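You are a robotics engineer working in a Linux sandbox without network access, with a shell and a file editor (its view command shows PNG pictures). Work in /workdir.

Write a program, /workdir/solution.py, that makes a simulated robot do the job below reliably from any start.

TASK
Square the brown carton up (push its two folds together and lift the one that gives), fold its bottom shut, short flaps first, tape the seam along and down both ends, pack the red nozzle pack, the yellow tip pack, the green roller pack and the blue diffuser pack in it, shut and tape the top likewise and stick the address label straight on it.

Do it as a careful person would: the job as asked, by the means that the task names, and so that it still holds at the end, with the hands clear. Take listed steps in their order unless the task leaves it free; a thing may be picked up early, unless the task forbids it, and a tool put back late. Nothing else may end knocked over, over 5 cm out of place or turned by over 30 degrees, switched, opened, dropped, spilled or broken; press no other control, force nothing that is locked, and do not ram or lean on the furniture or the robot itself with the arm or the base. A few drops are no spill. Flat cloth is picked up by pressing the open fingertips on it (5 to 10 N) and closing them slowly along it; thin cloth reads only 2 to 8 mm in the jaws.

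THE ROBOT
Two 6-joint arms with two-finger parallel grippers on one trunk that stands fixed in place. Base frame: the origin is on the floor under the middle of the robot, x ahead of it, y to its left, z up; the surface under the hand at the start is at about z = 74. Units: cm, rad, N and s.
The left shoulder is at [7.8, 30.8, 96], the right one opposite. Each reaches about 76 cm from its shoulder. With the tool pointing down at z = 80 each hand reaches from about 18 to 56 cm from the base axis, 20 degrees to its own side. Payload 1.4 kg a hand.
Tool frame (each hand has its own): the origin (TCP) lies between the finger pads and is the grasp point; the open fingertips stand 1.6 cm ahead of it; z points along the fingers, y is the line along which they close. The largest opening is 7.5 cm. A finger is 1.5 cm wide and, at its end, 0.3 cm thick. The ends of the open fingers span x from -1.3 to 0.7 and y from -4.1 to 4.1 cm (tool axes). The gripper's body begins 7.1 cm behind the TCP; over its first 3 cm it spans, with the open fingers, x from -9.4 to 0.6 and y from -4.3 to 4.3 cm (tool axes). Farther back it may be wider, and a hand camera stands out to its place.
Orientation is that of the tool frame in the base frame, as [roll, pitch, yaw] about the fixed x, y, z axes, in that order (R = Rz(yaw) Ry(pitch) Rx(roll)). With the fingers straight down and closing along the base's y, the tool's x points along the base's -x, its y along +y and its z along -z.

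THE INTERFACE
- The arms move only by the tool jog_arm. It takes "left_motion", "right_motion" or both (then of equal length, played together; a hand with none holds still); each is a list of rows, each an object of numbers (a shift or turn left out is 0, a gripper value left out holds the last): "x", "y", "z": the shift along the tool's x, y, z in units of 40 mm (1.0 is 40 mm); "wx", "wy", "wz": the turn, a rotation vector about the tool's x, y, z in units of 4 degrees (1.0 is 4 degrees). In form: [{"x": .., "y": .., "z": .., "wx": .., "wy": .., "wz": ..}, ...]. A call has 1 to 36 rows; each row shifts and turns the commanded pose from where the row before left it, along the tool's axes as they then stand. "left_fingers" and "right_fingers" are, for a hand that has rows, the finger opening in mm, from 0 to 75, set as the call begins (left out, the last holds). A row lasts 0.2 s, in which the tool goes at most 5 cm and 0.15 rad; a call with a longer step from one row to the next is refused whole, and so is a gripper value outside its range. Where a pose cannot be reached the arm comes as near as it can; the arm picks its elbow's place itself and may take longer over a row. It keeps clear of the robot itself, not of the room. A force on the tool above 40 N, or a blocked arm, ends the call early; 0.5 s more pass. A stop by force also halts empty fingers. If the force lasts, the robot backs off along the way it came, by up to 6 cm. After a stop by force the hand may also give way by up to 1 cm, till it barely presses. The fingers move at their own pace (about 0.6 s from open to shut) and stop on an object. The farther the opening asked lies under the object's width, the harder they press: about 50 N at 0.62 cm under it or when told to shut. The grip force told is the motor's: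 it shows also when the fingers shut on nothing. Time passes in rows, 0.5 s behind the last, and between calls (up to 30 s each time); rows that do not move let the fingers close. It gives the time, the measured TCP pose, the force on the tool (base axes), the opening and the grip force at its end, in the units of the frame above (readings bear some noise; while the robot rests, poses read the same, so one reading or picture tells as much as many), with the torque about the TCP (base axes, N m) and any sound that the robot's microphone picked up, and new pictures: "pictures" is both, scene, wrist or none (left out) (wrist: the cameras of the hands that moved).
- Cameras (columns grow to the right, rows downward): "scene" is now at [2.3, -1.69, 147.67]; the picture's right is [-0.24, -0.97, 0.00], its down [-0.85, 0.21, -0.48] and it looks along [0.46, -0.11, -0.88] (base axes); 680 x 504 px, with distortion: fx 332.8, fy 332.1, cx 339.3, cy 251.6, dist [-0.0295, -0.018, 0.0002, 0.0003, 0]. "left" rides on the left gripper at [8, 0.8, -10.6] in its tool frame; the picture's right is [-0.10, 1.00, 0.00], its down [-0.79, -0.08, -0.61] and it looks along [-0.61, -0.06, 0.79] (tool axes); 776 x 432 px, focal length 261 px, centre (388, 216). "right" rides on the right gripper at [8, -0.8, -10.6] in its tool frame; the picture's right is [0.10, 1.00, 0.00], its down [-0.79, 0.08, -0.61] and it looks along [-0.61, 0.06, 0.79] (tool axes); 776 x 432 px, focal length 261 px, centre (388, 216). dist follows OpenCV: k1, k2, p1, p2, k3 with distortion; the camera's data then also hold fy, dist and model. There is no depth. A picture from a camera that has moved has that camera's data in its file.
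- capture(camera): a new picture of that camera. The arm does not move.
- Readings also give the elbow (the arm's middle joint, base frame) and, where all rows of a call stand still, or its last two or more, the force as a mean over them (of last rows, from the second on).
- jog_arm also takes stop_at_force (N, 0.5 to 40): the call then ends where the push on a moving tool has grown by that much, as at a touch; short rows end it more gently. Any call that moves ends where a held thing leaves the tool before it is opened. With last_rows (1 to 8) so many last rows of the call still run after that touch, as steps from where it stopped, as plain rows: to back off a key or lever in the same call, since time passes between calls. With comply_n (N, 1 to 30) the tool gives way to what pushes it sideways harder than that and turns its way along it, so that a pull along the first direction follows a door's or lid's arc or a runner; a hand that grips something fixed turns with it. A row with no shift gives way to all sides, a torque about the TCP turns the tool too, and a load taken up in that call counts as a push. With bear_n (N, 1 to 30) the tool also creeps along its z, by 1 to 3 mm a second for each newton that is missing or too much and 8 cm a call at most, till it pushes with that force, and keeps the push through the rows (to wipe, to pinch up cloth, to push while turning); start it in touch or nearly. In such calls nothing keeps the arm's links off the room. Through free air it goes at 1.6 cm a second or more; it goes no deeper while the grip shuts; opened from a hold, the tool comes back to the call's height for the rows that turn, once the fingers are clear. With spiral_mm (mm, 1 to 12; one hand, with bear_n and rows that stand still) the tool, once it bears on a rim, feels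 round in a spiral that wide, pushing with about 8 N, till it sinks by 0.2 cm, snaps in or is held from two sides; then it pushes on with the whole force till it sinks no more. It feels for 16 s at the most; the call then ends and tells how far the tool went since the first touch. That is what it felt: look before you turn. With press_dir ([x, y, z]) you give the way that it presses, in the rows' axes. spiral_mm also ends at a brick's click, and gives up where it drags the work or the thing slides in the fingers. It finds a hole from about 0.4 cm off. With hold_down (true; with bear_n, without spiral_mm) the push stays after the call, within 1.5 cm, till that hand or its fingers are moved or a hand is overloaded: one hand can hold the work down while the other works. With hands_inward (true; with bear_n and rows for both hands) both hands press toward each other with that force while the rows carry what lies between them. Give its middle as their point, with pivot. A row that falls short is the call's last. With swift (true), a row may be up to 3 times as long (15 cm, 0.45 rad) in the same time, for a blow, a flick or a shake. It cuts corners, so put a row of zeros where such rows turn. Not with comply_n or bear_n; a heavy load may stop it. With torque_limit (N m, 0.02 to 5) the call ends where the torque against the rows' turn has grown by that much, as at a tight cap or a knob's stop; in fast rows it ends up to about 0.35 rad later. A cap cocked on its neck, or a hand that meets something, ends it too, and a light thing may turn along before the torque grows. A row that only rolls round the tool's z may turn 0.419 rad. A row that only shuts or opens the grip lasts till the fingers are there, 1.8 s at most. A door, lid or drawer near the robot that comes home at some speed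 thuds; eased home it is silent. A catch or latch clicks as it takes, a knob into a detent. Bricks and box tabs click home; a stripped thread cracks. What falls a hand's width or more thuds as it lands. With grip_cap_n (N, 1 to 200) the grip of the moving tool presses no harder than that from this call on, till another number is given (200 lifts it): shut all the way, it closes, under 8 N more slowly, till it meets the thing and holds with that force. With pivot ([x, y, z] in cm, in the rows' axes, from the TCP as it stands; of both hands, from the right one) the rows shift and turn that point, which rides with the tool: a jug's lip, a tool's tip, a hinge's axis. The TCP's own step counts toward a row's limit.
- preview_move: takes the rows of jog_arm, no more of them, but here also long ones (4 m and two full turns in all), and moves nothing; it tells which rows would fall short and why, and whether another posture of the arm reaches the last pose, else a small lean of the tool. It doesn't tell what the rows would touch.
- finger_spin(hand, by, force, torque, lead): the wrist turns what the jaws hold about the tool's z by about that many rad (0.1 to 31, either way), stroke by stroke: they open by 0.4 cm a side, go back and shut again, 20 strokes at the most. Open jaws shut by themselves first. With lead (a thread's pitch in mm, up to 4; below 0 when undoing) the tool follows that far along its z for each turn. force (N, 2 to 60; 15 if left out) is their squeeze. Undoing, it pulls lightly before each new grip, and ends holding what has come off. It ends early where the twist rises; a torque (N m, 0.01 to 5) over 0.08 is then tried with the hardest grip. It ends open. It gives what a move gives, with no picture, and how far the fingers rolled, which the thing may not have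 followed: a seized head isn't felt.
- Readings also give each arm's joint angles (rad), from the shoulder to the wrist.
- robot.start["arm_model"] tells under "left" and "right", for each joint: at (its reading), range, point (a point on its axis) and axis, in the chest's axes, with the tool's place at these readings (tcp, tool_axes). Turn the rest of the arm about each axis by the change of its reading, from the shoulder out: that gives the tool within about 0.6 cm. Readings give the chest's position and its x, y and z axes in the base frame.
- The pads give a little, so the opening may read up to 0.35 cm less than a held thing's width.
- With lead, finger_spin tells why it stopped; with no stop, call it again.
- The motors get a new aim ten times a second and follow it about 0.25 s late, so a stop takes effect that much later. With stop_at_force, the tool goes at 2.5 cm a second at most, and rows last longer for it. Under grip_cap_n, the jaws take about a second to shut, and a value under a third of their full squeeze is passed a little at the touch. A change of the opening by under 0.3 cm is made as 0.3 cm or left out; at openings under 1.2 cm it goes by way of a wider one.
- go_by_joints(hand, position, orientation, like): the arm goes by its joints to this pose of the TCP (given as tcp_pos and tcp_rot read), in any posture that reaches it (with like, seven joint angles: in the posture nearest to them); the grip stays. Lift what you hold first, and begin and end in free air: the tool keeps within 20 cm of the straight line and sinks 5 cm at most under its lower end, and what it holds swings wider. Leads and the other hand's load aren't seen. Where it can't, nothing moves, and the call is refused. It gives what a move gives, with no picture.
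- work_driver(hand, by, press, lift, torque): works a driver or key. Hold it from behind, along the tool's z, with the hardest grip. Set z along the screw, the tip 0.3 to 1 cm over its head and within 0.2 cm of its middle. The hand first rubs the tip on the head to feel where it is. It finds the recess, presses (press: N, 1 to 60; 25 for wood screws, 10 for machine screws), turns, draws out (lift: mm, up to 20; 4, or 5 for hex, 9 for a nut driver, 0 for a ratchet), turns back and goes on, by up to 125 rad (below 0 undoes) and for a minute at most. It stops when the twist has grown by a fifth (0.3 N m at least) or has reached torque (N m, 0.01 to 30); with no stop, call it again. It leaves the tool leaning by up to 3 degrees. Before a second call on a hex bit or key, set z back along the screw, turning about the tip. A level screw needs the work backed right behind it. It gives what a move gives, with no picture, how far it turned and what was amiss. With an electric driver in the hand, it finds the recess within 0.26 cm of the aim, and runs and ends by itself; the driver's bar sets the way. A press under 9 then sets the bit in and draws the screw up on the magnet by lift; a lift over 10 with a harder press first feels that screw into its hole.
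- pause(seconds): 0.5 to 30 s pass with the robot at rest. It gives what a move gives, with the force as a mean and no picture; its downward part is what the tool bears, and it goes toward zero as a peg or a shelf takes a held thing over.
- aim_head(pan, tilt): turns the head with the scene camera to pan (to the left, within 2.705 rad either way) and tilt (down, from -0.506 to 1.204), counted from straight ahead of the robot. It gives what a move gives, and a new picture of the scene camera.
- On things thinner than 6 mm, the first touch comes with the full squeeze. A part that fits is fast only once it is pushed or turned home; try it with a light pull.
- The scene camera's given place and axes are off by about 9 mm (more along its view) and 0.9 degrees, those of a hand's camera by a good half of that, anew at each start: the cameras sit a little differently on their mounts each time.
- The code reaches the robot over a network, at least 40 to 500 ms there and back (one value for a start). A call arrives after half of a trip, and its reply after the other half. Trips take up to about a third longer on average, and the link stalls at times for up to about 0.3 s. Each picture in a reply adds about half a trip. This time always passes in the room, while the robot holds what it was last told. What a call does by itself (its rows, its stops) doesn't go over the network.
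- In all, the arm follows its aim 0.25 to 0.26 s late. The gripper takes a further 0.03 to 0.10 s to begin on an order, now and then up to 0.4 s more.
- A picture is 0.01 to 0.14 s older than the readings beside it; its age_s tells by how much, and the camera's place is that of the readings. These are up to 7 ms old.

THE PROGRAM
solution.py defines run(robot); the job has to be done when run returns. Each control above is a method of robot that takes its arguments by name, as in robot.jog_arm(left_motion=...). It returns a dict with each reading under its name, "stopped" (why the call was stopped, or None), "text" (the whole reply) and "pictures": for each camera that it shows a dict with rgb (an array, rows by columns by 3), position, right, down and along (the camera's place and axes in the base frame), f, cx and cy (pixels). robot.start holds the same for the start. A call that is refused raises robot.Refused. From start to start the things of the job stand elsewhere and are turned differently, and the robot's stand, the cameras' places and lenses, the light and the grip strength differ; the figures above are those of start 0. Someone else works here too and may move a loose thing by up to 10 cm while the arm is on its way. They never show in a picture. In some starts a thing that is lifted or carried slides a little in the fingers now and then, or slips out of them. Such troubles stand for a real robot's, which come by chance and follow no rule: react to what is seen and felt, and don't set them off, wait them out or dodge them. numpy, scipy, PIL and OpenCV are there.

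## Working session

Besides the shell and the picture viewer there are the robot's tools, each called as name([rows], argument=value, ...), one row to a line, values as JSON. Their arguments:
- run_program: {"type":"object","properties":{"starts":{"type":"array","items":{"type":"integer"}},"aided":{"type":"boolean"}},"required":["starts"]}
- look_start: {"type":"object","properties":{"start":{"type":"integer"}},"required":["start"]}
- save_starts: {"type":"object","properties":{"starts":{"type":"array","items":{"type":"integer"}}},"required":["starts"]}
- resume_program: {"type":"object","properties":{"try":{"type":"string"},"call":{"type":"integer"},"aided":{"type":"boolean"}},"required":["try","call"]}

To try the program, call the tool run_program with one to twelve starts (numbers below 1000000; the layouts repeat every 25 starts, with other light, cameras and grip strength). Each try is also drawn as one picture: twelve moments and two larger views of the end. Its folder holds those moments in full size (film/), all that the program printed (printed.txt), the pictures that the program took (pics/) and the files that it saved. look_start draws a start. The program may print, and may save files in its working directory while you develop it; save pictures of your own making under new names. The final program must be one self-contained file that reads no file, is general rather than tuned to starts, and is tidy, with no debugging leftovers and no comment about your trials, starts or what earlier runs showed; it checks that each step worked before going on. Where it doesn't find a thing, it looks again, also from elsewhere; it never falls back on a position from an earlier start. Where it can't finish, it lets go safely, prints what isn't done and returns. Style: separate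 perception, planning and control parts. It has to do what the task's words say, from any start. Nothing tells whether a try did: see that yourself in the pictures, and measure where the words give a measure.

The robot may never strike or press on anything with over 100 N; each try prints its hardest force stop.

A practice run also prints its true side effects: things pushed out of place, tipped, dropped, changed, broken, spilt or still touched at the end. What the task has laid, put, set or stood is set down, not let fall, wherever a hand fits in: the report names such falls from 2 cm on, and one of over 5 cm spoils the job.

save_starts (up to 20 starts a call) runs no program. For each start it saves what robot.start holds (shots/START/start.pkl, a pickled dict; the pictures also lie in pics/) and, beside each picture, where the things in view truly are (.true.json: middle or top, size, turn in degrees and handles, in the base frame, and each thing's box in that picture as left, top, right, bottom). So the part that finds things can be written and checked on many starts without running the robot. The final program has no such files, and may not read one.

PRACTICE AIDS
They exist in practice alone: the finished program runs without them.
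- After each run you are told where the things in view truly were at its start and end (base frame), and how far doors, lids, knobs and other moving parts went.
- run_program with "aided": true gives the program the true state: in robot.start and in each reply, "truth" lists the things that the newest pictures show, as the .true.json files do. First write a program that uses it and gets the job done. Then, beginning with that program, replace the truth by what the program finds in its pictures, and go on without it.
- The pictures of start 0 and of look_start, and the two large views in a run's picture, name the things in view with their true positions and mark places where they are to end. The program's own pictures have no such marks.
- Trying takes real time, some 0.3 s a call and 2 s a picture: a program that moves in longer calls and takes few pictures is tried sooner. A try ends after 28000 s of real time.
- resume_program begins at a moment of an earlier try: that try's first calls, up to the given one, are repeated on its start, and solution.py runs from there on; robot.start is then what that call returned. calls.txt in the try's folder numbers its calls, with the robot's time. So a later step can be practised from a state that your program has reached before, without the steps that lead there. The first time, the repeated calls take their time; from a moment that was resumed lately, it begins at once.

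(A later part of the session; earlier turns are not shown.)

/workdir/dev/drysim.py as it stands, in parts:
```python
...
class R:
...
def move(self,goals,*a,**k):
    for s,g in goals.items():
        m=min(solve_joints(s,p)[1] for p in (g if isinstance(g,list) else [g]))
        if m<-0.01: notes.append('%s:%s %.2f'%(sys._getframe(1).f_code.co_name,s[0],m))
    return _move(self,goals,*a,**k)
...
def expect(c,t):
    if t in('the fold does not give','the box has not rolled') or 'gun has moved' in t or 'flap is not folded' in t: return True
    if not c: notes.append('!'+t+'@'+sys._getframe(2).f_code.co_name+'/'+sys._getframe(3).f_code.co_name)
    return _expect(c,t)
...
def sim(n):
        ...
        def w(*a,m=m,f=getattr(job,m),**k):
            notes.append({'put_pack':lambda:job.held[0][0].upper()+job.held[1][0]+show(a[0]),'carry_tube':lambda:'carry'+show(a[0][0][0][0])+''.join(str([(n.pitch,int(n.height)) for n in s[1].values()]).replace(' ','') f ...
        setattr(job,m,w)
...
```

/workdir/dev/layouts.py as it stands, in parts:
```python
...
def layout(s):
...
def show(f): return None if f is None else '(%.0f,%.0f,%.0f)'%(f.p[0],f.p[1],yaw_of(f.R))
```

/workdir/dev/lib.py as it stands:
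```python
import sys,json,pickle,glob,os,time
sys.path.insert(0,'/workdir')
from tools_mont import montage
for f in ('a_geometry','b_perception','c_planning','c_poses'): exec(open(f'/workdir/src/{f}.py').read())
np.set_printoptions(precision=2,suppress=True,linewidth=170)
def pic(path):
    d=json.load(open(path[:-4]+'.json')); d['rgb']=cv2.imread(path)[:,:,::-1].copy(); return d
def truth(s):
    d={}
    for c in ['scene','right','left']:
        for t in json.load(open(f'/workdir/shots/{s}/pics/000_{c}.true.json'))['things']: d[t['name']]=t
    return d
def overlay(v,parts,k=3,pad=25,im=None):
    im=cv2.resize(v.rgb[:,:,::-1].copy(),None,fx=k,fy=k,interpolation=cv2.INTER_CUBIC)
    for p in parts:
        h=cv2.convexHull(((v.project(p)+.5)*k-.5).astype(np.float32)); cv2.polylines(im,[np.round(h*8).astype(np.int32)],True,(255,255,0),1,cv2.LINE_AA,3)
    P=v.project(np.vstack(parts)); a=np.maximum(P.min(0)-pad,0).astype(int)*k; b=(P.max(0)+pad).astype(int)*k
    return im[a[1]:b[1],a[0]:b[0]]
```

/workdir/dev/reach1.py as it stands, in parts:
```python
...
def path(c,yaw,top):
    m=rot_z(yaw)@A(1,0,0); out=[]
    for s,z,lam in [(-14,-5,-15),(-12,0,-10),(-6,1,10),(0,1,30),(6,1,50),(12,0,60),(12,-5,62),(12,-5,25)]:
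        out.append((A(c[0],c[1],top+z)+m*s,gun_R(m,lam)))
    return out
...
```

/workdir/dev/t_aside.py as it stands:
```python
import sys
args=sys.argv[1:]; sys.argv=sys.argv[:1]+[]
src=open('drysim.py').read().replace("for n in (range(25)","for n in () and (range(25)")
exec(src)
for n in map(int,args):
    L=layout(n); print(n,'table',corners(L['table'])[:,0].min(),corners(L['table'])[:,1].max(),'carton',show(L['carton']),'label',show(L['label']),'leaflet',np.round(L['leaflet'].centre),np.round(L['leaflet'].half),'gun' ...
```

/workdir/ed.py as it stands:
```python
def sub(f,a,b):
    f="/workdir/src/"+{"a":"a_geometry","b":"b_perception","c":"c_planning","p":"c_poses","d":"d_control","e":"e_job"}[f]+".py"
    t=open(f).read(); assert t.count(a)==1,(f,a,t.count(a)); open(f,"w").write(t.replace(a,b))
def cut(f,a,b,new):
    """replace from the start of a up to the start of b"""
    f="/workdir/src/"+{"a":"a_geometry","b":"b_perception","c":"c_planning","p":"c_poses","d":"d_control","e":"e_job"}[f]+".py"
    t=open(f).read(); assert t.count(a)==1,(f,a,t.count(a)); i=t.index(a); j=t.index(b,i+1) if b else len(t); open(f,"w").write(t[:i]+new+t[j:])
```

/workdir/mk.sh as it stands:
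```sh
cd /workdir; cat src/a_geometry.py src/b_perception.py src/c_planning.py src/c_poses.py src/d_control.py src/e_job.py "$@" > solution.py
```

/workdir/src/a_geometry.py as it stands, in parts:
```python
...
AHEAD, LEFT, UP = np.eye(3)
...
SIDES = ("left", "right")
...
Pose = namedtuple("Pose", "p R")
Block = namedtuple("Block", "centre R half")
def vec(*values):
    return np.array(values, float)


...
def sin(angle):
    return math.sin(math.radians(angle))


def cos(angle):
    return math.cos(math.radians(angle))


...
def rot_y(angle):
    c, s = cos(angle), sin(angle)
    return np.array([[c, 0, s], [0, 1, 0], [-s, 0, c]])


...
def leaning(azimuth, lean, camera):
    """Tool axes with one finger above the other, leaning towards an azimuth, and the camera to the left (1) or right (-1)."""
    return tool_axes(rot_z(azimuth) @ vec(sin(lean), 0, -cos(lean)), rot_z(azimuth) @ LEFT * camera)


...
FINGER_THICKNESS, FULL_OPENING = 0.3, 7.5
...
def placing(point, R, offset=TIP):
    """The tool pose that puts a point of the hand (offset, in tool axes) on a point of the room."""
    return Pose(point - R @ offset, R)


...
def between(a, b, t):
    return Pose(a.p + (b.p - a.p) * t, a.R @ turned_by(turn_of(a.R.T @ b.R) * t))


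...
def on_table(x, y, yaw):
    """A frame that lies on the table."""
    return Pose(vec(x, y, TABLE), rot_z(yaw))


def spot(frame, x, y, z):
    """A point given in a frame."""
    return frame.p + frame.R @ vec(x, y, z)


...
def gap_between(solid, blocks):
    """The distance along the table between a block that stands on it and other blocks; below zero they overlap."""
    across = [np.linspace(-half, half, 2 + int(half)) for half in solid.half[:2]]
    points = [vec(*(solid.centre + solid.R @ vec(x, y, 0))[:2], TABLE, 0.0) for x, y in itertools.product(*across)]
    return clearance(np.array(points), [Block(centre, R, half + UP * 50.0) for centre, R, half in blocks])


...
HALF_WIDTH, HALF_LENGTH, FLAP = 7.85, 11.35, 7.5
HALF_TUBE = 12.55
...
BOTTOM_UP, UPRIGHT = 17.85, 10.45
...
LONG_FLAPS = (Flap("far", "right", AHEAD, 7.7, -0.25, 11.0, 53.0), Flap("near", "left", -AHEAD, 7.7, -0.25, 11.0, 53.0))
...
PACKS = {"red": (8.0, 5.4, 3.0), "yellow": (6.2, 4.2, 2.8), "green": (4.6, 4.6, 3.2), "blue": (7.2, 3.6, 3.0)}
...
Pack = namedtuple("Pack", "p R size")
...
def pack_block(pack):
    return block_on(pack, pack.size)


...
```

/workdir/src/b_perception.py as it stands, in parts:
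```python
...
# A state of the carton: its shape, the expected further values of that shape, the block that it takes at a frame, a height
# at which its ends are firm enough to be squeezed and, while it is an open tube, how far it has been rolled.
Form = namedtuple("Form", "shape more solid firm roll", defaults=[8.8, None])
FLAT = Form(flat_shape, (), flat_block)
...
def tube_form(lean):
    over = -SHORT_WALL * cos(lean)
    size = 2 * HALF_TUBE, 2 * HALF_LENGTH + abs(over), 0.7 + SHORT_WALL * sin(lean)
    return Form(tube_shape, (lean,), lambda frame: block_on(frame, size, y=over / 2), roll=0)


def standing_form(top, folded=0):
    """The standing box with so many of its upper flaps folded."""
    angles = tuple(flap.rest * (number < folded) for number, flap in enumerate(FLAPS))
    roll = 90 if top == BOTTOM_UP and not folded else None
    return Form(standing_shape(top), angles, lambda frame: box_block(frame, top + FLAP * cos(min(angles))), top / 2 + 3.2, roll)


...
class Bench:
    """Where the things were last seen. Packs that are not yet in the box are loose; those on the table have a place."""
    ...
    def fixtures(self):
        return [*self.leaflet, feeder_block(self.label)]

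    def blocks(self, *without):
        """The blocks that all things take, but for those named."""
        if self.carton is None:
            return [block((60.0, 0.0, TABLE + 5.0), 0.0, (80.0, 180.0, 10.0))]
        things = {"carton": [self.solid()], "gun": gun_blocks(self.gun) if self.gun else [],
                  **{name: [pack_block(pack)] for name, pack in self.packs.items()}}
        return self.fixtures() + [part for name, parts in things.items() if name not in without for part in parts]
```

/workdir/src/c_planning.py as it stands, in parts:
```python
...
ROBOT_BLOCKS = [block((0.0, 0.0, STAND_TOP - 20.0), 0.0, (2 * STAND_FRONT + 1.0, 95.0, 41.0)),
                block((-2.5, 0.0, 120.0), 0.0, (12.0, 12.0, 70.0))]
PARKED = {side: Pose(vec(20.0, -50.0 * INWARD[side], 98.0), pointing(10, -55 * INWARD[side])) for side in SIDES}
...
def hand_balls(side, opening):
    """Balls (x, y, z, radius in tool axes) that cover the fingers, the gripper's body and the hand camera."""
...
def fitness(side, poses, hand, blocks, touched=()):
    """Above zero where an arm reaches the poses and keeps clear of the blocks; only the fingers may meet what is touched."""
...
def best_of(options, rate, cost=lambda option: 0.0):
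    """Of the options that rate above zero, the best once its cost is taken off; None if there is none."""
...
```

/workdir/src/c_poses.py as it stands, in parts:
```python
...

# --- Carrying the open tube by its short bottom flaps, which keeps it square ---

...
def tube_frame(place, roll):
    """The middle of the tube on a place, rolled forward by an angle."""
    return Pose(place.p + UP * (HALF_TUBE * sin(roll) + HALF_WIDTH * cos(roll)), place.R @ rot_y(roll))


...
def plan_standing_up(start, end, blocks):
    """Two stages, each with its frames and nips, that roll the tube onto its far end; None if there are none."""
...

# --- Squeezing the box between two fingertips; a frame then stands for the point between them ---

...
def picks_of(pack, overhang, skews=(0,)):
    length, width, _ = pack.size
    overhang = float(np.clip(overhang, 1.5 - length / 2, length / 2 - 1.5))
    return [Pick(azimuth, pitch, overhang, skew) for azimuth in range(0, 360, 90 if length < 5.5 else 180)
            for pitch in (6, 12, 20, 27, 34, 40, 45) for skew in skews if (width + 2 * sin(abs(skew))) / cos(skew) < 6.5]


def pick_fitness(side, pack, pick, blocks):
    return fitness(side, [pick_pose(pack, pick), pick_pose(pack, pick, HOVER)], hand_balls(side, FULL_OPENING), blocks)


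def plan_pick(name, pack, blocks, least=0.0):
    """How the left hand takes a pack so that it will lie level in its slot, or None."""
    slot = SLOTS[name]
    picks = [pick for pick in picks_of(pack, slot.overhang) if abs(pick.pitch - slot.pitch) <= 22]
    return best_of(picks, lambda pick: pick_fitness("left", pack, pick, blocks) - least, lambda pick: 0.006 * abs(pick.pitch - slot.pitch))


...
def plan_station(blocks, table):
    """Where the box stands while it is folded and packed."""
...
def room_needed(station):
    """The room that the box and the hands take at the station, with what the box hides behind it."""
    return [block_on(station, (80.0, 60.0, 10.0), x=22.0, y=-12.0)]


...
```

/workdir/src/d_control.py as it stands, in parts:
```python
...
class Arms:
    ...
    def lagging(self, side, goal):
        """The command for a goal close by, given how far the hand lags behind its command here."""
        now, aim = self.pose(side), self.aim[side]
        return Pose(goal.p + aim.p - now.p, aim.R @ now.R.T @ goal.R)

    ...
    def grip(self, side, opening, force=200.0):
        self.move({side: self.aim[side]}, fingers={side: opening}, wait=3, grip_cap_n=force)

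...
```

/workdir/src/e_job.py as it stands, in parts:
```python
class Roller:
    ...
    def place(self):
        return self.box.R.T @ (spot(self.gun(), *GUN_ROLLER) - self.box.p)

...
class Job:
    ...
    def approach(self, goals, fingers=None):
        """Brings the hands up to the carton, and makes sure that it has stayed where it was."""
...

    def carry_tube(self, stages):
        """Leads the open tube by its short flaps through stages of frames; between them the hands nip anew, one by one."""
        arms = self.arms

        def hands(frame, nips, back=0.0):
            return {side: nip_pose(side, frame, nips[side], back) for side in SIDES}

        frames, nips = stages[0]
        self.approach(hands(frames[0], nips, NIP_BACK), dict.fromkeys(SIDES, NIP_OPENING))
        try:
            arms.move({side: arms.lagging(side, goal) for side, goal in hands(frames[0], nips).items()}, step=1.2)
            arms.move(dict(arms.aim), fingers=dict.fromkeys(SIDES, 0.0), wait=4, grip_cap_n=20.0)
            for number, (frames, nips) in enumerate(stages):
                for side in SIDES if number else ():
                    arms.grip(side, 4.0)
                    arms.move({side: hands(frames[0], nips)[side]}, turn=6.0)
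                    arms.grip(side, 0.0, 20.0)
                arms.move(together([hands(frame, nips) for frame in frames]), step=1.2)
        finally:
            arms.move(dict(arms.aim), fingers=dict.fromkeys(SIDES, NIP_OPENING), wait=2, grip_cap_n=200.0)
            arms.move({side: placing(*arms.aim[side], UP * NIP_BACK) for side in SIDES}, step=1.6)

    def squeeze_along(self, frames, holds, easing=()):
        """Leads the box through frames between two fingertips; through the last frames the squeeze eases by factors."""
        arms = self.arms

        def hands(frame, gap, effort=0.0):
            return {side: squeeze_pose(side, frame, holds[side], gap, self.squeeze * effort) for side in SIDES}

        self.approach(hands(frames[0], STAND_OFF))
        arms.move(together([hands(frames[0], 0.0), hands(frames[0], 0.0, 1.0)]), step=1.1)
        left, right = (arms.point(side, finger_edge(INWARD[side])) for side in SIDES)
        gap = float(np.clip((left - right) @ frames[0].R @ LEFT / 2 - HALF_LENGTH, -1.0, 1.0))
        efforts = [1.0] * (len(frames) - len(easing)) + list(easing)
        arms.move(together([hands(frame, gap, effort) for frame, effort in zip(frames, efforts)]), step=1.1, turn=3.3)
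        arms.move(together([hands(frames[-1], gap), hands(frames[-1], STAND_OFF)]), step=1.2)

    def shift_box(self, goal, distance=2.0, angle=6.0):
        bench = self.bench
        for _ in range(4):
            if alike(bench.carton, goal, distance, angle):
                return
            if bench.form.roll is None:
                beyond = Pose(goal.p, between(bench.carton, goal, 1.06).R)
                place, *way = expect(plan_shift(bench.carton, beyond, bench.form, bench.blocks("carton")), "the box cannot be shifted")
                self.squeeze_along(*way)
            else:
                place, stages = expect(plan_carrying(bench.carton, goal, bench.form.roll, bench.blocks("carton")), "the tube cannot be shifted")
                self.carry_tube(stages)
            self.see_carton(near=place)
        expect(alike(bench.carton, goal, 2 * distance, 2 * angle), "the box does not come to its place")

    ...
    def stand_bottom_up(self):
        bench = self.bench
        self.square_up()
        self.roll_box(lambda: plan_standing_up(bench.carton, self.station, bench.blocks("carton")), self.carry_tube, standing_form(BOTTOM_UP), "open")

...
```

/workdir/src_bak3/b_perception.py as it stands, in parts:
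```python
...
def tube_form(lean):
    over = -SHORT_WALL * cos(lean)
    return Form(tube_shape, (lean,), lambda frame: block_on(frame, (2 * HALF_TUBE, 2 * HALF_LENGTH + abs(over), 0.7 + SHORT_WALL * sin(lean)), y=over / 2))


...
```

```bash
cd /workdir; cat > dev/t_pinch.py <<'E'
import sys; sys.path.insert(0,'/workdir')
exec(open('/workdir/src/a_geometry.py').read()+open('/workdir/src/b_perception.py').read()+open('/workdir/src/c_planning.py').read()+open('/workdir/src/c_poses.py').read())
np.set_printoptions(precision=1,suppress=True,linewidth=220)
def pose(frame,g,bend,lift,back=0):
    side,az,cam,off=g
    hinge=spot(frame,FLAP-HALF_TUBE,off,7.7)
    point=hinge+frame.R@rot_y(lift)@vec(-(FLAP-1.2),0,0)
    return placing(point,frame.R@rot_y(bend)@leaning(az,90,cam),UP*back)
A=list(range(-80,81,10)); print(A)
for side in SIDES:
 for cam in (1,-1):
  for x,y in ((38,-8),(44,-10),(50,-15)):
   for beta in (25,35):
    row=[]
    for az in A:
      best=-9
      for off in (-6,-3,0,3,6):
        g=(side,az,cam,off); s=on_table(x,y,0); e=on_table(44,-3,0); f=tube_frame(s,0)
        solid=Block(f.p,f.R,vec(HALF_TUBE,HALF_LENGTH,HALF_WIDTH))
        sides=[Block(spot(f,0,w*11.2,0),f.R,vec(HALF_TUBE,0.6,HALF_WIDTH)) for w in(-1,1)]
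        r=fitness(side,[pose(f,g,beta,0),pose(f,g,beta,0,4.0)],hand_balls(side,7.5),ROBOT_BLOCKS+sides,[solid])
        r=min(r,fitness(side,[pose(tube_frame(between(s,e,r_/90),r_),g,b,b) for r_,b in((0,beta),(20,10),(45,0),(70,0),(90,0))]+[pose(tube_frame(e,90),g,0,0,4)],hand_balls(side,3.0),ROBOT_BLOCKS))
        best=max(best,r)
      row.append(best*100)
    print(side,cam,(x,y),beta,np.array(row).round())
E
python3 dev/t_pinch.py
```

```text
[-80, -70, -60, -50, -40, -30, -20, -10, 0, 10, 20, 30, 40, 50, 60, 70, 80]
left 1 (38, -8) 25 [  -2.   -0.   10.   10.   -8.  -26.  -45.  -63.  -80.  -97. -112. -126. -139. -149. -158. -164. -166.]
left 1 (38, -8) 35 [  -5.    6.   15.   11.   -8.  -26.  -45.  -63.  -80.  -97. -112. -126. -139. -149. -158. -164. -166.]
left 1 (44, -10) 25 [  -6.    5.   15.   11.   -8.  -26.  -45.  -63.  -80.  -97. -112. -126. -139. -149. -158. -164. -166.]
left 1 (44, -10) 35 [   4.   11.   15.   11.   -8.  -26.  -45.  -63.  -80.  -97. -112. -126. -139. -149. -158. -164. -166.]
left 1 (50, -15) 25 [   0.    7.   15.   11.   -8.  -26.  -45.  -63.  -80.  -97. -112. -126. -139. -149. -158. -172. -189.]
left 1 (50, -15) 35 [   5.   11.   15.   11.   -8.  -26.  -45.  -63.  -80.  -97. -112. -126. -139. -149. -158. -172. -189.]
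left -1 (38, -8) 25 [ -40.  -20.   -9.  -10.   -7.   -2.  -21.  -50.  -92. -105. -104. -103. -120. -135. -148. -158. -164.]
left -1 (38, -8) 35 [ -40.   -9.   -9.   -5.   -2.  -14.  -32.  -56.  -85. -100. -104. -103. -120. -135. -148. -158. -164.]
left -1 (44, -10) 25 [ -40.  -10.   -9.  -10.   -7.   -1.  -19.  -29.  -52.  -93. -102. -103. -120. -135. -148. -158. -164.]
left -1 (44, -10) 35 [ -40.  -10.   -9.   -6.   -3.   -3.  -19.  -32.  -56.  -85. -102. -103. -120. -135. -148. -158. -164.]
left -1 (50, -15) 25 [ -40.  -10.   -9.  -10.   -7.   -1.  -19.  -29.  -48.  -67. -103. -107. -120. -135. -148. -158. -164.]
left -1 (50, -15) 35 [ -40.  -10.   -9.   -6.   -4.    1.  -19.  -29.  -48.  -67.  -97. -107. -120. -135. -148. -158. -164.]
right 1 (38, -8) 25 [-136. -125. -116. -104.  -91. -102.  -89.  -88.  -71.  -31.  -19.   -7.  -11.  -12.   -2.  -10.  -11.]
right 1 (38, -8) 35 [-136. -125. -116. -104.  -91. -102.  -96.  -95.  -57.  -31.  -21.   -2.   -3.   -5.   -2.   -7.  -11.]
right 1 (44, -10) 25 [-142. -125. -116. -104. -105.  -88.  -81.  -47.  -37.  -29.  -19.   -6.   -4.  -10.   -9.  -10.  -11.]
right 1 (44, -10) 35 [-142. -125. -116. -104. -105. -102.  -67.  -47.  -37.  -29.  -19.    2.   -4.   -6.   -9.  -10.  -11.]
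right 1 (50, -15) 25 [-140. -125. -116. -108.  -95.  -77.  -62.  -47.  -37.  -29.  -19.    2.   -7.  -10.   -9.  -10.  -21.]
right 1 (50, -15) 35 [-140. -125. -116. -105.  -91.  -77.  -62.  -47.  -37.  -29.  -19.    3.   -4.   -6.   -9.  -10.  -12.]
right -1 (38, -8) 25 [-131. -128. -123. -115. -106.  -95.  -83.  -71.  -57.  -43.  -29.  -20.  -11.   -4.  -12.  -33.  -54.]
right -1 (38, -8) 35 [-131. -128. -123. -115. -106.  -95.  -83.  -71.  -57.  -43.  -29.  -20.   -8.   -3.   -5.   -9.  -14.]
right -1 (44, -10) 25 [-131. -128. -123. -115. -106.  -95.  -83.  -71.  -57.  -43.  -29.  -20.   -9.   -7.   -1.   -1.  -12.]
right -1 (44, -10) 35 [-131. -128. -123. -115. -106.  -95.  -83.  -71.  -57.  -43.  -29.  -20.   -8.    0.    3.    6.  -19.]
right -1 (50, -15) 25 [-131. -128. -123. -115. -106.  -95.  -83.  -71.  -57.  -43.  -29.  -20.   -8.   10.   15.  -10.  -39.]
right -1 (50, -15) 35 [-131. -128. -123. -115. -106.  -95.  -83.  -71.  -57.  -43.  -29.  -20.   -8.   13.   15.  -10.  -39.]
```

```bash
cd /workdir; python3 - <<'E'
from ed import sub,cut
cut('p','# --- Carrying the open tube by its short bottom flaps','# --- Squeezing the box between two fingertips','''# --- Carrying the open tube, which a squeeze would shear, by the long bottom flap that lies on top and stands at the back ---

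# How the left hand nips that flap: from where, how far left of its middle, and how far it bends the flap up at first.
Nip = namedtuple("Nip", "azimuth along bend")
NIP_DEPTH = 2.3


def tube_frame(place, roll):
    """The middle of the tube on a place, rolled forward by an angle."""
    return Pose(place.p + UP * (HALF_TUBE * sin(roll) + HALF_WIDTH * cos(roll)), place.R @ rot_y(roll))


def nip_pose(frame, nip, bend=0.0, lift=None, back=0.0):
    """The hand on the flap when that is bent out by an angle; till the jaws shut, the flap may be lifted less than that."""
    hinge = spot(frame, FLAP - HALF_TUBE, nip.along, LONG_FLAPS[0].half)
    point = hinge - frame.R @ rot_y(bend if lift is None else lift) @ AHEAD * (FLAP - NIP_DEPTH + back)
    return Pose(point, frame.R @ rot_y(bend) @ leaning(nip.azimuth, 90, 1))


def plan_carrying(start, roll, end, blocks):
    """The hand's way that stands the tube, rolled so far as yet, on its far end at a place, or None. The first pose
    lies before the flap and the second round it; the jaws are shut from the fourth to the last but one."""
    first, last = tube_frame(start, roll), tube_frame(end, 90)
    solid = Block(first.p, first.R, vec(HALF_TUBE, HALF_LENGTH, HALF_WIDTH))
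    short_walls = [Block(spot(first, 0, way * HALF_LENGTH, 0), first.R, vec(HALF_TUBE, 0.6, HALF_WIDTH)) for way in (-1, 1)]

    def way(nip):
        taking = [nip_pose(first, nip, nip.bend, nip.bend * lift, back) for lift, back in ((0, 5.5), (0, 0), (0.6, 0))]
        carrying = [nip_pose(tube_frame(between(start, end, t), roll + t * (90 - roll)), nip, nip.bend * max(1 - 3 * t, 0)) for t in np.linspace(0, 1, 10)]
        return taking + carrying + [nip_pose(last, nip, back=5.5)]

    def rate(nip):
        poses, hand = way(nip), hand_balls("left", FULL_OPENING)
        return min(fitness("left", poses[1:2], hand, short_walls, [solid]), fitness("left", poses[:2] + poses[3::2], hand, [*blocks, *ROBOT_BLOCKS]))

    nips = [Nip(*values) for values in itertools.product(range(-70, -24, 5), range(-2, 7), (20, 26, 33) if roll < 90 else (0,))]
    nip = best_of(nips, rate, lambda nip: 0.004 * abs(nip.along) + 0.002 * nip.bend - 0.001 * nip.azimuth)
    return nip and way(nip)


''')
cut('e','    def carry_tube(self','    def squeeze_along','''    def carry_tube(self, way):
        arms = self.arms
        self.approach({"right": PARKED["right"], "left": way[0]}, {"left": FULL_OPENING})
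        entered, lifted, nipped = (arms.lagging("left", pose) for pose in way[1:4])
        try:
            arms.move({"left": entered}, step=1.2)
            arms.move({"left": lifted}, fingers={"left": 2.5})
            arms.move({"left": nipped}, fingers={"left": 0.0}, wait=3, grip_cap_n=200.0)
            arms.move({"left": way[4:-1]}, step=1.2)
        finally:
            arms.grip("left", 5.0)
        arms.move({"left": way[-1]}, step=1.6)

''')
sub('e','''            if bench.form.roll is None:
''','''            if not bench.form.floppy:
''')
sub('e','''                place, stages = expect(plan_carrying(bench.carton, goal, bench.form.roll, bench.blocks("carton")), "the tube cannot be shifted")
                self.carry_tube(stages)
''','''                place = goal
                self.carry_tube(expect(plan_carrying(bench.carton, 90, goal, bench.blocks("carton")), "the tube cannot be shifted"))
''')
sub('e','plan_standing_up(bench.carton, self.station, bench.blocks("carton"))','plan_carrying(bench.carton, 0, self.station, bench.blocks("carton"))')
sub('b','''# at which its ends are firm enough to be squeezed and, while it is an open tube, how far it has been rolled.
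Form = namedtuple("Form", "shape more solid firm roll", defaults=[8.8, None])''','''# at which its ends are firm enough to be squeezed, and whether it stands with no flap folded to keep it square.
Form = namedtuple("Form", "shape more solid firm floppy", defaults=[8.8, False])''')
sub('b','y=over / 2), roll=0)','y=over / 2))')
sub('b','    roll = 90 if top == BOTTOM_UP and not folded else None\n','')
sub('b','top / 2 + 3.2, roll)','top / 2 + 3.2,\n                top == BOTTOM_UP and not folded)')
t=open('/workdir/dev/drysim.py').read()
import re
i=t.index("'carry_tube':lambda"); j=t.index("'pull_pack':lambda")
t=t[:i]+"'carry_tube':lambda:'carry'+str(a[0][1].p.round())+str(a[0][1].R[:,2].round(2)),"+t[j:]
open('/workdir/dev/drysim.py','w').write(t)
E
cd dev; python3 drysim.py 0 7 | cut -c1-400; python3 t_aside.py 20
```

```text
0 OK 948s 342 calls 79 pics cpu 26 Ly(41,28,-90) Lr(51,28,90) Lb(64,30,0) Lg(61,20,-135) drag(44,-10,-3) carry[34. -7. 90.][ 0.4  -0.89 -0.22] shift(47,-6,57) tow(66,-68,14)(52,-55,34)(48,-12,-20) shift(44,-3,-3) roll roll shift(47,-6,37) shift(46,-11,59) tow(52,-55,34)(64,-64,22)(48,-12,0) shift(45,-27,44)
7 OK 873s 306 calls 70 pics cpu 12 Ly(41,30,90) Lb(51,30,0) Lr(64,30,0) drag(41,-8,-3) carry[31. -2. 90.][ 0.44 -0.84 -0.31] shift(47,-9,57) shift(43,-3,-3) roll roll shift(47,-9,61)
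20 table 34.0 39.0 carton (52,-18,0) label (69,8,0) leaflet [ 94. -28.  88.] [10. 21. 14.] gun (52,-54,-5) {'red': '(40,14,-89)', 'yellow': '(58,22,88)', 'green': '(47,4,91)', 'blue': '(50,23,149)'}
```

```bash
cd /workdir/dev; python3 drysim.py 20 | cut -c1-400; cat > t20.py <<'E'
from layouts import *
L=layout(20); b=Bench(); b.table=L['table']; b.leaflet=[L['leaflet']]; b.label=L['label']; b.gun=L['gun']; b.carton=L['carton']; b.packs={k:Pack(*v,PACKS[k]) for k,v in L['packs'].items()}
st=plan_station(b.fixtures(),b.table); print(show(st))
need=room_needed(st)
for n,p in b.packs.items():
    print(n,gap_between(pack_block(p),need),plan_pick(n,p,b.blocks(n,'carton')),[ (k.azimuth,k.pitch,k.skew,round(pick_fitness('left',p,k,b.blocks(n,'carton')),2)) for k in picks_of(p,0.0,(0,14,-14,27,-27)) if pick_fitness('left',p,k,b.blocks(n,'carton'))>0][:8])
E
python3 t20.py
```

```text
20 FAIL squaring the carton up 45s 19 calls 2 pics cpu 2 Lr(41,32,0) Lg(54,32,90) !a pack can be neither taken nor pulled@make_room/square_up
(44,-3,0)
red -5.5465122780062295 Pick(azimuth=0, pitch=12, overhang=2.4, skew=0) [(0, 6, 0, 0.15), (0, 6, 14, 0.15), (0, 6, -14, 0.15), (0, 12, 0, 0.15), (0, 12, 14, 0.15), (0, 12, -14, 0.15), (0, 20, 0, 0.15), (0, 20, 14, 0.15)]
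yellow 3.328599493165555 None [(180, 12, 27, np.float64(0.01))]
green -13.539790233665453 Pick(azimuth=180, pitch=34, overhang=-0.6, skew=0) [(0, 6, -14, np.float64(0.11)), (0, 6, -27, np.float64(0.13)), (0, 12, -14, np.float64(0.15)), (0, 12, -27, 0.15), (0, 20, -14, np.float64(0.09)), (0, 20, -27, 0.15), (0, 27, -14, np.float64(0.03)), (0, 27, -27, 0.15)]
blue 4.502961789060002 Pick(azimuth=180, pitch=34, overhang=2.0, skew=0) [(180, 6, 0, np.float64(0.08)), (180, 6, 14, np.float64(0.15)), (180, 6, -14, np.float64(0.06)), (180, 6, 27, 0.15), (180, 6, -27, np.float64(0.03)), (180, 12, 0, np.float64(0.12)), (180, 12, 14, 0.15), (180, 12, -14, np.float64(0.06))]
```

```bash
cd /workdir; ./mkdev.py 4
```

```text
(no output)
```

run_program(starts=[0,2,3,7], aided=true)

```text
start 0: the program ran to its end; ended at 260 s after 112 calls; force stops 0; side effects: none; picture: runs/090_start0/film.png
truly, at the start (base frame, cm): brown carton middle [43.6, -23.1, 74.2], turned -72.0 degrees; red nozzle pack middle [43.4, -3.7, 75.5], turned 99.0 degrees; brown carton inside top [39.4, -24.6, 81.8], turned -72.0 degrees; yellow tip pack middle [39.0, 8.3, 75.4], turned -92.0 degrees; green roller pack middle [61.9, 4.9, 75.6], turned 133.0 degrees; blue diffuser pack middle [54.4, 15.4, 75.5], turned 33.0 degrees; address label middle [73.7, -6.7, 81.5], turned -87.0 degrees; brown carton left bottom flap middle [34.4, -22.5, 74.8], turned to 0.0 degrees (shut 90.0, open 0.0); brown carton front bottom flap middle [35.2, -25.9, 74.2], turned to 0.0 degrees (shut 90.0, open 0.0); brown carton left wall middle [42.5, -19.8, 74.8], turned to 2.0 degrees (shut 90.0, open 0.0); brown carton back bottom flap middle [39.9, -40.2, 75.1], turned to 0.0 degrees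 (shut 90.0, open 0.0); brown carton left top flap middle [50.6, -17.1, 74.8], turned to 0.0 degrees (shut 90.0, open 0.0); brown carton front top flap middle [52.0, -20.4, 74.2], turned to 0.0 degrees (shut 90.0, open 0.0); brown carton back wall middle [48.3, -37.4, 75.1], turned to 178.0 degrees (shut 90.0, open 0.0); brown carton back top flap middle [56.7, -34.6, 75.1], turned to 0.0 degrees (shut 90.0, open 0.0)
truly, at the end (base frame, cm): brown carton middle [52.0, -5.8, 86.6], turned -94.0 degrees; red nozzle pack middle [50.9, 27.0, 75.5], turned 91.0 degrees; yellow tip pack middle [40.9, 27.1, 75.4], turned -89.0 degrees; green roller pack middle [59.9, 28.5, 75.6], turned 136.0 degrees; blue diffuser pack middle [58.8, 17.5, 75.5], turned 1.0 degrees; address label middle [73.7, -6.7, 81.5], turned -87.0 degrees
truly, parts that move: brown carton left bottom flap turns from 90 (shut) to 0 (open) degrees: 0 at the start, 0 to 0 on the way, -0 at the end; brown carton front bottom flap turns from 90 (shut) to 0 (open) degrees: 0 at the start, 0 to 0.1 on the way, 0.1 at the end; brown carton left wall turns from 90 (shut) to 0 (open) degrees: 2 at the start, 2 to 133.8 on the way, 90.9 at the end; brown carton back bottom flap turns from 90 (shut) to 0 (open) degrees: 0 at the start, -17.9 to 1.6 on the way, -3.4 at the end; brown carton left top flap turns from 90 (shut) to 0 (open) degrees: 0 at the start, 0 to 0.1 on the way, 0.1 at the end; brown carton front top flap turns from 90 (shut) to 0 (open) degrees: 0 at the start, 0 to 11.2 on the way, 2.7 at the end; brown carton back wall turns from 90 (shut) to 0 (open) degrees: 178 at the start, 46.2 to 178 on the way, 89.1 at the end; brown carton back top flap turns from 90 (shut) to 0 (open) degrees: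 0 at the start, 0 to 0 on the way, 0 at the end
FAILED folding its bottom shut: the tube cannot be shifted | 260 s, 112 calls, 40 pics | ['the blue pack has moved @ see_pack_below < take_pack', 'the tube cannot be shifted @ shift_box < pinch_short_flaps', 'the tube cannot be shifted @ shift_box < pinch_short_flaps', 'the tube cannot be shifted @ shift_box < pinch_short_flaps', 'the tube cannot be shifted @ shift_box < pinch_short_flaps']

start 2: the program ran to its end; ended at 307 s after 136 calls; force stops 0; side effects: none; picture: runs/090_start2/film.png
truly, at the start (base frame, cm): brown carton middle [45.6, -16.2, 74.2], turned -69.0 degrees; red nozzle pack middle [37.4, 7.6, 75.5], turned -107.0 degrees; brown carton inside top [41.5, -17.8, 81.8], turned -69.0 degrees; yellow tip pack middle [46.6, 3.6, 75.4], turned 39.0 degrees; green roller pack middle [45.5, 16.4, 75.6], turned -167.0 degrees; blue diffuser pack middle [56.9, 10.3, 75.5], turned -8.0 degrees; address label middle [67.9, 3.1, 81.5], turned -77.0 degrees; brown carton left bottom flap middle [36.4, -16.0, 74.8], turned to 0.0 degrees (shut 90.0, open 0.0); brown carton front bottom flap middle [37.4, -19.4, 74.2], turned to 0.0 degrees (shut 90.0, open 0.0); brown carton left wall middle [44.3, -12.9, 74.8], turned to 2.0 degrees (shut 90.0, open 0.0); brown carton back bottom flap middle [42.8, -33.4, 75.1], turned to 0.0 degrees (shut 90.0, open 0.0); brown carton back wall middle [51.1, -30.1, 75.1], turned to 178.0 degrees (shut 90.0, open 0.0); brown carton left top flap middle [52.3, -9.8, 74.8], turned to 0.0 degrees (shut 90.0, open 0.0); brown carton front top flap middle [53.9, -13.0, 74.2], turned to 0.0 degrees (shut 90.0, open 0.0); brown carton back top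 flap middle [59.4, -26.9, 75.1], turned to 0.0 degrees (shut 90.0, open 0.0)
truly, at the end (base frame, cm): brown carton middle [46.0, 4.4, 86.6], turned -155.0 degrees; red nozzle pack middle [41.2, 37.1, 75.5], turned -86.0 degrees; brown carton inside top [49.3, -2.5, 91.1], turned -155.0 degrees; yellow tip pack middle [47.8, 28.1, 75.4], turned -45.0 degrees; green roller pack middle [50.8, 38.3, 75.6], turned 92.0 degrees; blue diffuser pack middle [35.6, 28.2, 75.5], turned -42.0 degrees; address label middle [67.9, 3.1, 81.5], turned -77.0 degrees
truly, parts that move: brown carton left bottom flap turns from 90 (shut) to 0 (open) degrees: 0 at the start, -1.4 to 0.6 on the way, -1.4 at the end; brown carton front bottom flap turns from 90 (shut) to 0 (open) degrees: 0 at the start, 0 to 1.5 on the way, 1.5 at the end; brown carton left wall turns from 90 (shut) to 0 (open) degrees: 2 at the start, 2 to 133.2 on the way, 85.5 at the end; brown carton back bottom flap turns from 90 (shut) to 0 (open) degrees: 0 at the start, -0.9 to 19.3 on the way, 4.2 at the end; brown carton back wall turns from 90 (shut) to 0 (open) degrees: 178 at the start, 46.8 to 178 on the way, 94.5 at the end; brown carton left top flap turns from 90 (shut) to 0 (open) degrees: 0 at the start, 0 to 14.8 on the way, 1.3 at the end; brown carton front top flap turns from 90 (shut) to 0 (open) degrees: 0 at the start, 0 to 2.5 on the way, 0.7 at the end; brown carton back top flap turns from 90 (shut) to 0 (open) degrees: 0 at the start, -1.5 to 0 on the way, -1.4 at the end
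FAILED folding its bottom shut: the carton has moved | 307 s, 136 calls, 47 pics | ['the box has not rolled @ roll_box < stand_bottom_up', 'the tube cannot be shifted @ shift_box < pinch_short_flaps', 'the carton has moved @ approach < carry_tube', 'the carton has moved @ approach < carry_tube', 'the carton has moved @ approach < carry_tube']

start 3: the program ran to its end; ended at 301 s after 120 calls; force stops 0; side effects: none; picture: runs/090_start3/film.png
truly, at the start (base frame, cm): brown carton middle [38.7, -19.5, 74.2], turned -80.0 degrees; red nozzle pack middle [55.0, -3.6, 75.5], turned 16.0 degrees; brown carton inside top [34.3, -20.3, 81.8], turned -80.0 degrees; yellow tip pack middle [34.5, -1.4, 75.4], turned 147.0 degrees; green roller pack middle [42.4, -2.2, 75.6], turned 8.0 degrees; blue diffuser pack middle [45.7, 17.2, 75.5], turned 76.0 degrees; address label middle [66.6, 5.0, 81.5], turned -67.0 degrees; brown carton left wall middle [38.0, -16.0, 74.8], turned to 2.0 degrees (shut 90.0, open 0.0); brown carton left bottom flap middle [29.7, -17.6, 74.8], turned to 0.0 degrees (shut 90.0, open 0.0); brown carton front bottom flap middle [29.9, -21.1, 74.2], turned to 0.0 degrees (shut 90.0, open 0.0); brown carton left top flap middle [46.4, -14.5, 74.8], turned to 0.0 degrees (shut 90.0, open 0.0); brown carton front top flap middle [47.4, -17.9, 74.2], turned to 0.0 degrees (shut 90.0, open 0.0); brown carton back wall middle [41.4, -34.2, 75.1], turned to 178.0 degrees (shut 90.0, open 0.0); brown carton back bottom flap middle [32.6, -35.8, 75.1], turned to 0.0 degrees (shut 90.0, open 0.0); brown carton back top flap middle [50.1, -32.6, 75.1], turned to 0.0 degrees (shut 90.0, open 0.0)
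truly, at the end (base frame, cm): brown carton middle [40.9, -4.1, 85.0], turned -94.0 degrees; red nozzle pack middle [33.3, 25.4, 75.5], turned -87.0 degrees; brown carton inside top [45.4, -4.3, 92.7], turned -94.0 degrees; yellow tip pack middle [51.2, 27.5, 75.4], turned 90.0 degrees; green roller pack middle [60.6, 27.3, 75.6], turned 46.0 degrees; blue diffuser pack middle [41.0, 27.2, 75.5], turned -89.0 degrees; address label middle [66.7, 5.0, 81.5], turned -67.0 degrees; brown carton right bottom flap middle [42.6, -15.8, 96.2], turned to -0.0 degrees (shut 90.0, open 0.0); brown carton right wall middle [46.8, -16.0, 88.8], turned to 86.9 degrees (shut 90.0, open 0.0)
truly, parts that move: brown carton left wall turns from 90 (shut) to 0 (open) degrees: 2 at the start, 2 to 135 on the way, 86.9 at the end; brown carton left bottom flap turns from 90 (shut) to 0 (open) degrees: 0 at the start, 0 to 0 on the way, 0 at the end; brown carton front bottom flap turns from 90 (shut) to 0 (open) degrees: 0 at the start, 0 to 0.1 on the way, 0.1 at the end; brown carton left top flap turns from 90 (shut) to 0 (open) degrees: 0 at the start, 0 to 2 on the way, 1.2 at the end; brown carton front top flap turns from 90 (shut) to 0 (open) degrees: 0 at the start, 0 to 5.3 on the way, 1.7 at the end; brown carton back wall turns from 90 (shut) to 0 (open) degrees: 178 at the start, 45 to 178 on the way, 93.1 at the end; brown carton back bottom flap turns from 90 (shut) to 0 (open) degrees: 0 at the start, -20.8 to 0 on the way, -7.5 at the end; brown carton back top flap turns from 90 (shut) to 0 (open) degrees: 0 at the start, -9.8 to 0 on the way, -1.1 at the end
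FAILED folding its bottom shut: the tube cannot be shifted | 301 s, 120 calls, 41 pics | ['the red pack has moved @ see_pack_below < take_pack', 'the tube cannot be shifted @ shift_box < pinch_short_flaps', 'the tube cannot be shifted @ shift_box < pinch_short_flaps', 'the tube cannot be shifted @ shift_box < pinch_short_flaps', 'the tube cannot be shifted @ shift_box < pinch_short_flaps']

start 7: the program ran to its end; ended at 229 s after 90 calls; force stops 0; side effects: pk carton left top is still touched; pk carton back bottom is still touched; pk carton back top is still touched; picture: runs/090_start7/film.png
truly, at the start (base frame, cm): brown carton middle [47.1, -26.2, 74.2], turned -11.0 degrees; red nozzle pack middle [39.2, -2.4, 75.5], turned -101.0 degrees; brown carton inside top [46.3, -30.6, 81.8], turned -11.0 degrees; yellow tip pack middle [36.7, 19.0, 75.4], turned 133.0 degrees; green roller pack middle [51.5, 20.7, 75.6], turned 102.0 degrees; blue diffuser pack middle [46.3, 9.3, 75.5], turned 16.0 degrees; address label middle [61.9, 1.8, 81.5], turned -108.0 degrees; brown carton left wall middle [43.6, -25.6, 74.8], turned to 2.0 degrees (shut 90.0, open 0.0); brown carton left top flap middle [45.2, -17.2, 74.8], turned to 0.0 degrees (shut 90.0, open 0.0); brown carton left bottom flap middle [42.1, -33.9, 74.8], turned to 0.0 degrees (shut 90.0, open 0.0); brown carton front top flap middle [48.7, -17.5, 74.2], turned to 0.0 degrees (shut 90.0, open 0.0); brown carton front bottom flap middle [45.5, -35.0, 74.2], turned to 0.0 degrees (shut 90.0, open 0.0); brown carton back wall middle [61.8, -29.0, 75.1], turned to 178.0 degrees (shut 90.0, open 0.0); brown carton back top flap middle [63.5, -20.2, 75.1], turned to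 0.0 degrees (shut 90.0, open 0.0); brown carton back bottom flap middle [60.2, -37.7, 75.1], turned to 0.0 degrees (shut 90.0, open 0.0); brown carton right top flap middle [66.8, -21.3, 74.4], turned to -0.0 degrees (shut 90.0, open 0.0)
truly, at the end (base frame, cm): brown carton middle [35.4, 40.7, 89.2], turned 53.0 degrees; red nozzle pack middle [50.6, 30.2, 75.5], turned 1.0 degrees; yellow tip pack middle [33.6, 34.9, 75.4], turned 170.0 degrees; green roller pack middle [51.5, 20.7, 75.6], turned 102.0 degrees; blue diffuser pack middle [60.3, 28.2, 75.5], turned -44.0 degrees; address label middle [61.9, 1.8, 81.5], turned -108.0 degrees; brown carton back bottom flap middle [23.3, 52.2, 91.5], turned to 14.0 degrees (shut 90.0, open 0.0); brown carton left bottom flap middle [24.4, 43.0, 100.6], turned to 0.0 degrees (shut 90.0, open 0.0); brown carton back wall middle [21.7, 46.2, 85.2], turned to 89.9 degrees (shut 90.0, open 0.0); brown carton left wall middle [23.6, 36.9, 94.8], turned to 90.1 degrees (shut 90.0, open 0.0); brown carton front bottom flap middle [36.2, 47.1, 95.3], turned to 0.1 degrees (shut 90.0, open 0.0); brown carton right bottom flap middle [34.2, 56.2, 85.4], turned to -0.0 degrees (shut 90.0, open 0.0); brown carton back top flap middle [21.0, 39.7, 79.2], turned to 2.6 degrees (shut 90.0, open 0.0); brown carton left top flap middle [22.9, 30.7, 89.0], turned to -0.3 degrees (shut 90.0, open 0.0); brown carton front top flap middle [34.7, 34.2, 83.2], turned to -1.5 degrees (shut 90.0, open 0.0); brown carton right top flap middle [32.7, 43.8, 73.9], turned to 1.3 degrees (shut 90.0, open 0.0)
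truly, parts that move: brown carton left wall turns from 90 (shut) to 0 (open) degrees: 2 at the start, 2 to 133.9 on the way, 90.1 at the end; brown carton left top flap turns from 90 (shut) to 0 (open) degrees: 0 at the start, -3.4 to 9.2 on the way, -0.3 at the end; brown carton left bottom flap turns from 90 (shut) to 0 (open) degrees: 0 at the start, 0 to 1.2 on the way, 0 at the end; brown carton front top flap turns from 90 (shut) to 0 (open) degrees: 0 at the start, -1.5 to 9.1 on the way, -1.5 at the end; brown carton front bottom flap turns from 90 (shut) to 0 (open) degrees: 0 at the start, 0 to 0.2 on the way, 0.1 at the end; brown carton back wall turns from 90 (shut) to 0 (open) degrees: 178 at the start, 46.1 to 178 on the way, 89.9 at the end; brown carton back top flap turns from 90 (shut) to 0 (open) degrees: 0 at the start, -1.3 to 2.6 on the way, 2.6 at the end; brown carton back bottom flap turns from 90 (shut) to 0 (open) degrees: 0 at the start, -24 to 15.1 on the way, 14 at the end
FAILED folding its bottom shut: the carton is not seen as it should be | 229 s, 90 calls, 29 pics | ['the tube cannot be shifted @ shift_box < pinch_short_flaps', 'the carton is not seen as it should be @ see_carton < attempt']
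```

```bash
cd /workdir; for s in 0 2 3 7; do echo "== $s"; awk '/STEP 2/,0' runs/090_start$s/trace.txt | sed 's/<roll_box<stand_bottom_up//' | cut -c1-200 | head -20; done; grep -h -B2 "pack has moved" runs/090_start*/trace.txt runs/089_start8/trace.txt | cut -c1-220
```

```text
== 0
=== STEP 2 standing it bottom up at call 75
--- attempt stand_bottom_up at call 75
#76 188 picture<scene<find<see_carton PIC
    find_carton  [43.  -9.7  2.1 90.7] misfit 0.02 seen 0.96
#77 197 move<travel<approach<carry_tube L[31.8 3.9 101.3] F[0 -1 3] g0.0 R[31.1 -45.8 95.5] F[1 0 0] g0.0
#78 203 move<travel<approach<carry_tube L[27.3 -8.3 89.3] F[-1 1 -4] g0.0 R[20.1 -50.1 98. ] F[0 -1 0] g0.0
#79 204 move<settle<approach<carry_tube L[27.1 -8.4 89.5] F[0 -1 0] g7.5
#80 204 picture<scene<find<see_carton PIC
    find_carton  [43.1 -9.6  1.2 90.4] misfit 0.01 seen 0.87
#81 207 move<carry_tube L[32.5 -8.2 90. ] F[-1 2 1] g7.5
#82 208 move<carry_tube L[32.6 -8.1 90.6] F[-1 0 -4] g2.5
#83 210 move<carry_tube L[33.4 -8.6 93.5] F[0 0 1] g0.3 | C=[42.5 -10.1 74.9],-89,t6 | bB=-18 | th=87
#84 216 move<carry_tube L[54.8 -1.7 102.3] F[-1 1 6] g0.3 | C=[44.3 -5.7 85.7],-91,t66 | bB=-10 | th=95
#85 218 move<grip<carry_tube<roll_box L[53.5 -1.5 99.7] F[0 0 3] g5.1 | C=[44. -5.2 85.5],-94,t72 | bB=2 | fT=11
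#86 220 move<carry_tube L[51.7 -1. 102.3] F[-6 1 -2] g5.0 | C=[43.4 -5. 85.4],-95,t65 | bB=-3 | fT=3
#87 220 picture<scene<find<see_carton PIC
    find_carton  [ 56.3  -5.8  -4.5  -6.4  -4.5  -5.1 -25.4] misfit 0.10 seen 0.88
#88 220 picture<scene PIC
    top_face  open
=== STEP 3 folding its bottom shut at call 88
== 2
=== STEP 2 standing it bottom up at call 69
--- attempt stand_bottom_up at call 69
#70 172 picture<scene<find<see_carton PIC
    find_carton  [43.1 -9.9  1.9 91.6] misfit 0.02 seen 0.96
#71 180 move<travel<approach<carry_tube L[32.1 4.5 100.8] F[1 -1 0] g0.0 R[31.2 -45.8 96. ] F[1 -1 0] g0.0
#72 186 move<travel<approach<carry_tube L[27.3 -8.9 89.5] F[1 0 2] g0.0 R[20. -50.2 98.2] F[-1 0 1] g0.0
#73 186 move<settle<approach<carry_tube L[27.1 -8.3 89. ] F[1 -1 -2] g7.5
#74 187 move<settle<approach<carry_tube L[27.2 -8.3 89.5] F[-1 -1 -2] g7.5
#75 187 picture<scene<find<see_carton PIC
    find_carton  [43.6 -9.4  0.9 89.2] misfit 0.01 seen 0.88
#76 189 move<carry_tube L[32.8 -8.3 89.9] F[-1 2 1] g7.5 | C=[48.3 -9.6 74.7],-91,t3
#77 190 move<carry_tube L[33. -8.2 91.3] F[1 -1 -1] g2.5 | C=[48.5 -9.6 74.2],-92,t0
#78 192 move<carry_tube L[33.4 -8.2 92.2] F[0 0 -1] g0.0
#79 198 move<carry_tube L[51.7 -1.3 96.8] F[-9 3 -2] g0.0
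#80 200 move<grip<carry_tube<roll_box L[51.7 -1.3 97. ] F[-1 0 0] g5.0
#81 201 move<carry_tube L[51.9 -1.4 102.4] F[-9 2 -4] g5.0
#82 201 picture<scene<find<see_carton PIC
    find_carton  [ 44.  -10.1  -1.4  15.4   9.5  -0.9   4.6] misfit 0.02 seen 0.96
#83 201 picture<scene PIC
    top_face  plain
== 3
=== STEP 2 standing it bottom up at call 82
--- attempt stand_bottom_up at call 82
#83 221 picture<scene<find<see_carton PIC
    find_carton  [ 43.9 -10.5   0.2  90.5] misfit 0.02 seen 0.96
#84 232 move<travel<approach<carry_tube L[33.1 4.8 100.9] F[3 0 2] g0.0 R[31.2 -46.1 95.7] F[1 -1 -1] g0.0
#85 238 move<travel<approach<carry_tube L[27.8 -8.4 89.7] F[1 0 -2] g0.0 R[20.3 -50.1 98.1] F[1 -1 1] g0.0
#86 240 move<settle<approach<carry_tube L[28.1 -8.7 89.3] F[0 0 1] g7.5 R[19.9 -49.9 98. ] F[1 0 0] g0.0
#87 240 picture<scene<find<see_carton PIC
    find_carton  [ 43.7 -10.4   0.3  90.4] misfit 0.01 seen 0.86
#88 242 move<carry_tube L[33.8 -8.6 89.6] F[-1 1 2] g7.5
#89 244 move<carry_tube L[33.9 -8.5 90.2] F[-1 0 -2] g2.5
#90 246 move<carry_tube L[34.7 -9.1 93.2] F[0 -1 0] g0.3 | bB=-18 | fT=5
#91 252 move<carry_tube L[51.7 -2.5 102.5] F[-8 1 8] g0.3 | bB=-21 | bT=-5 | fT=1
#92 254 move<grip<carry_tube<roll_box L[51.5 -2.8 102.7] F[-4 0 10] g5.0 | th=89 | bT=-10
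#93 256 move<carry_tube L[51.4 -1.5 102.1] F[-4 2 -2] g5.0 | bB=-8 | bT=-1
#94 256 picture<scene<find<see_carton PIC | C=[40.9 -4.1 85. ],-94,t61
    find_carton  [ 54.   -6.1  -6.   -8.5  -3.6  46.  -26.1] misfit 0.11 seen 0.89
#95 256 picture<scene PIC
    top_face  open
=== STEP 3 folding its bottom shut at call 95
== 7
=== STEP 2 standing it bottom up at call 65
--- attempt stand_bottom_up at call 65
#66 173 picture<scene<find<see_carton PIC
    find_carton  [ 41.9 -10.5   2.   91.4] misfit 0.02 seen 0.95
#67 183 move<travel<approach<carry_tube L[27.1 4.4 95.2] F[0 1 -1] g0.0 R[27.1 -47.7 96.5] F[1 -1 1] g0.0
#68 187 move<travel<approach<carry_tube L[25.9 -6. 89.3] F[0 0 -2] g0.0 R[20.1 -50.4 98.1] F[0 -1 0] g0.0
#69 188 move<settle<approach<carry_tube L[25.9 -6.2 89.5] F[0 0 -1] g7.5 R[19.9 -49.9 98. ] F[0 -1 0] g0.0
#70 188 picture<scene<find<see_carton PIC
    find_carton  [41.9 -9.8  1.  89.1] misfit 0.02 seen 0.86
#71 190 move<carry_tube L[31.8 -5.8 90. ] F[-1 0 3] g7.5
#72 192 move<carry_tube L[32. -5.6 91. ] F[0 -1 -2] g2.5 | C=[41.9 -10.2 74.6],-90,t2
#73 194 move<carry_tube L[32.8 -6.2 93.8] F[0 -1 0] g0.3 | C=[41.4 -10.4 74.9],-90,t6 | bB=-24 | th=86 | fT=5
#74 200 move<carry_tube L[51.6 -0.4 104. ] F[-4 0 10] g0.3 | C=[41.2 -3.8 86.7],-93,t62 | bB=-16 | lT=9 | fT=1
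#75 202 move<grip<carry_tube<roll_box L[50.8 0.8 99.7] F[1 0 6] g5.0 | C=[41.4 -2.7 83.8],-89,t55 | bB=-11 | lT=-3 | fT=9
#76 204 move<carry_tube L[50.4 1.6 102.5] F[-6 2 -2] g5.0 | C=[41.8 -2.7 84.1],-88,t54 | fT=3
#77 204 picture<scene<find<see_carton PIC
    find_carton  [ 53.3  -3.4  -1.    0.9 -11.7  -0.6 -25.5] misfit 0.14 seen 0.84
#78 204 picture<scene PIC
    top_face  open
=== STEP 3 folding its bottom shut at call 78
#33 70 hand<see_pack_below<take_pack<clear_away PIC
    find_pack_below blue [73.5 23.8 47.9] misfit 1.00 seen 0.00
TROUBLE the blue pack has moved @ see_pack_below < take_pack
--
#48 110 hand<see_pack_below<take_pack<clear_away PIC
    find_pack_below red [56.5 -9.1 14.9] misfit 0.00 seen 0.99
TROUBLE the red pack has moved @ see_pack_below < take_pack
--
#13 22 hand<see_pack_below<take_pack<clear_away PIC
    find_pack_below yellow [ 49.4  12.6 110.3] misfit 0.08 seen 0.99
TROUBLE the yellow pack has moved @ see_pack_below < take_pack
```

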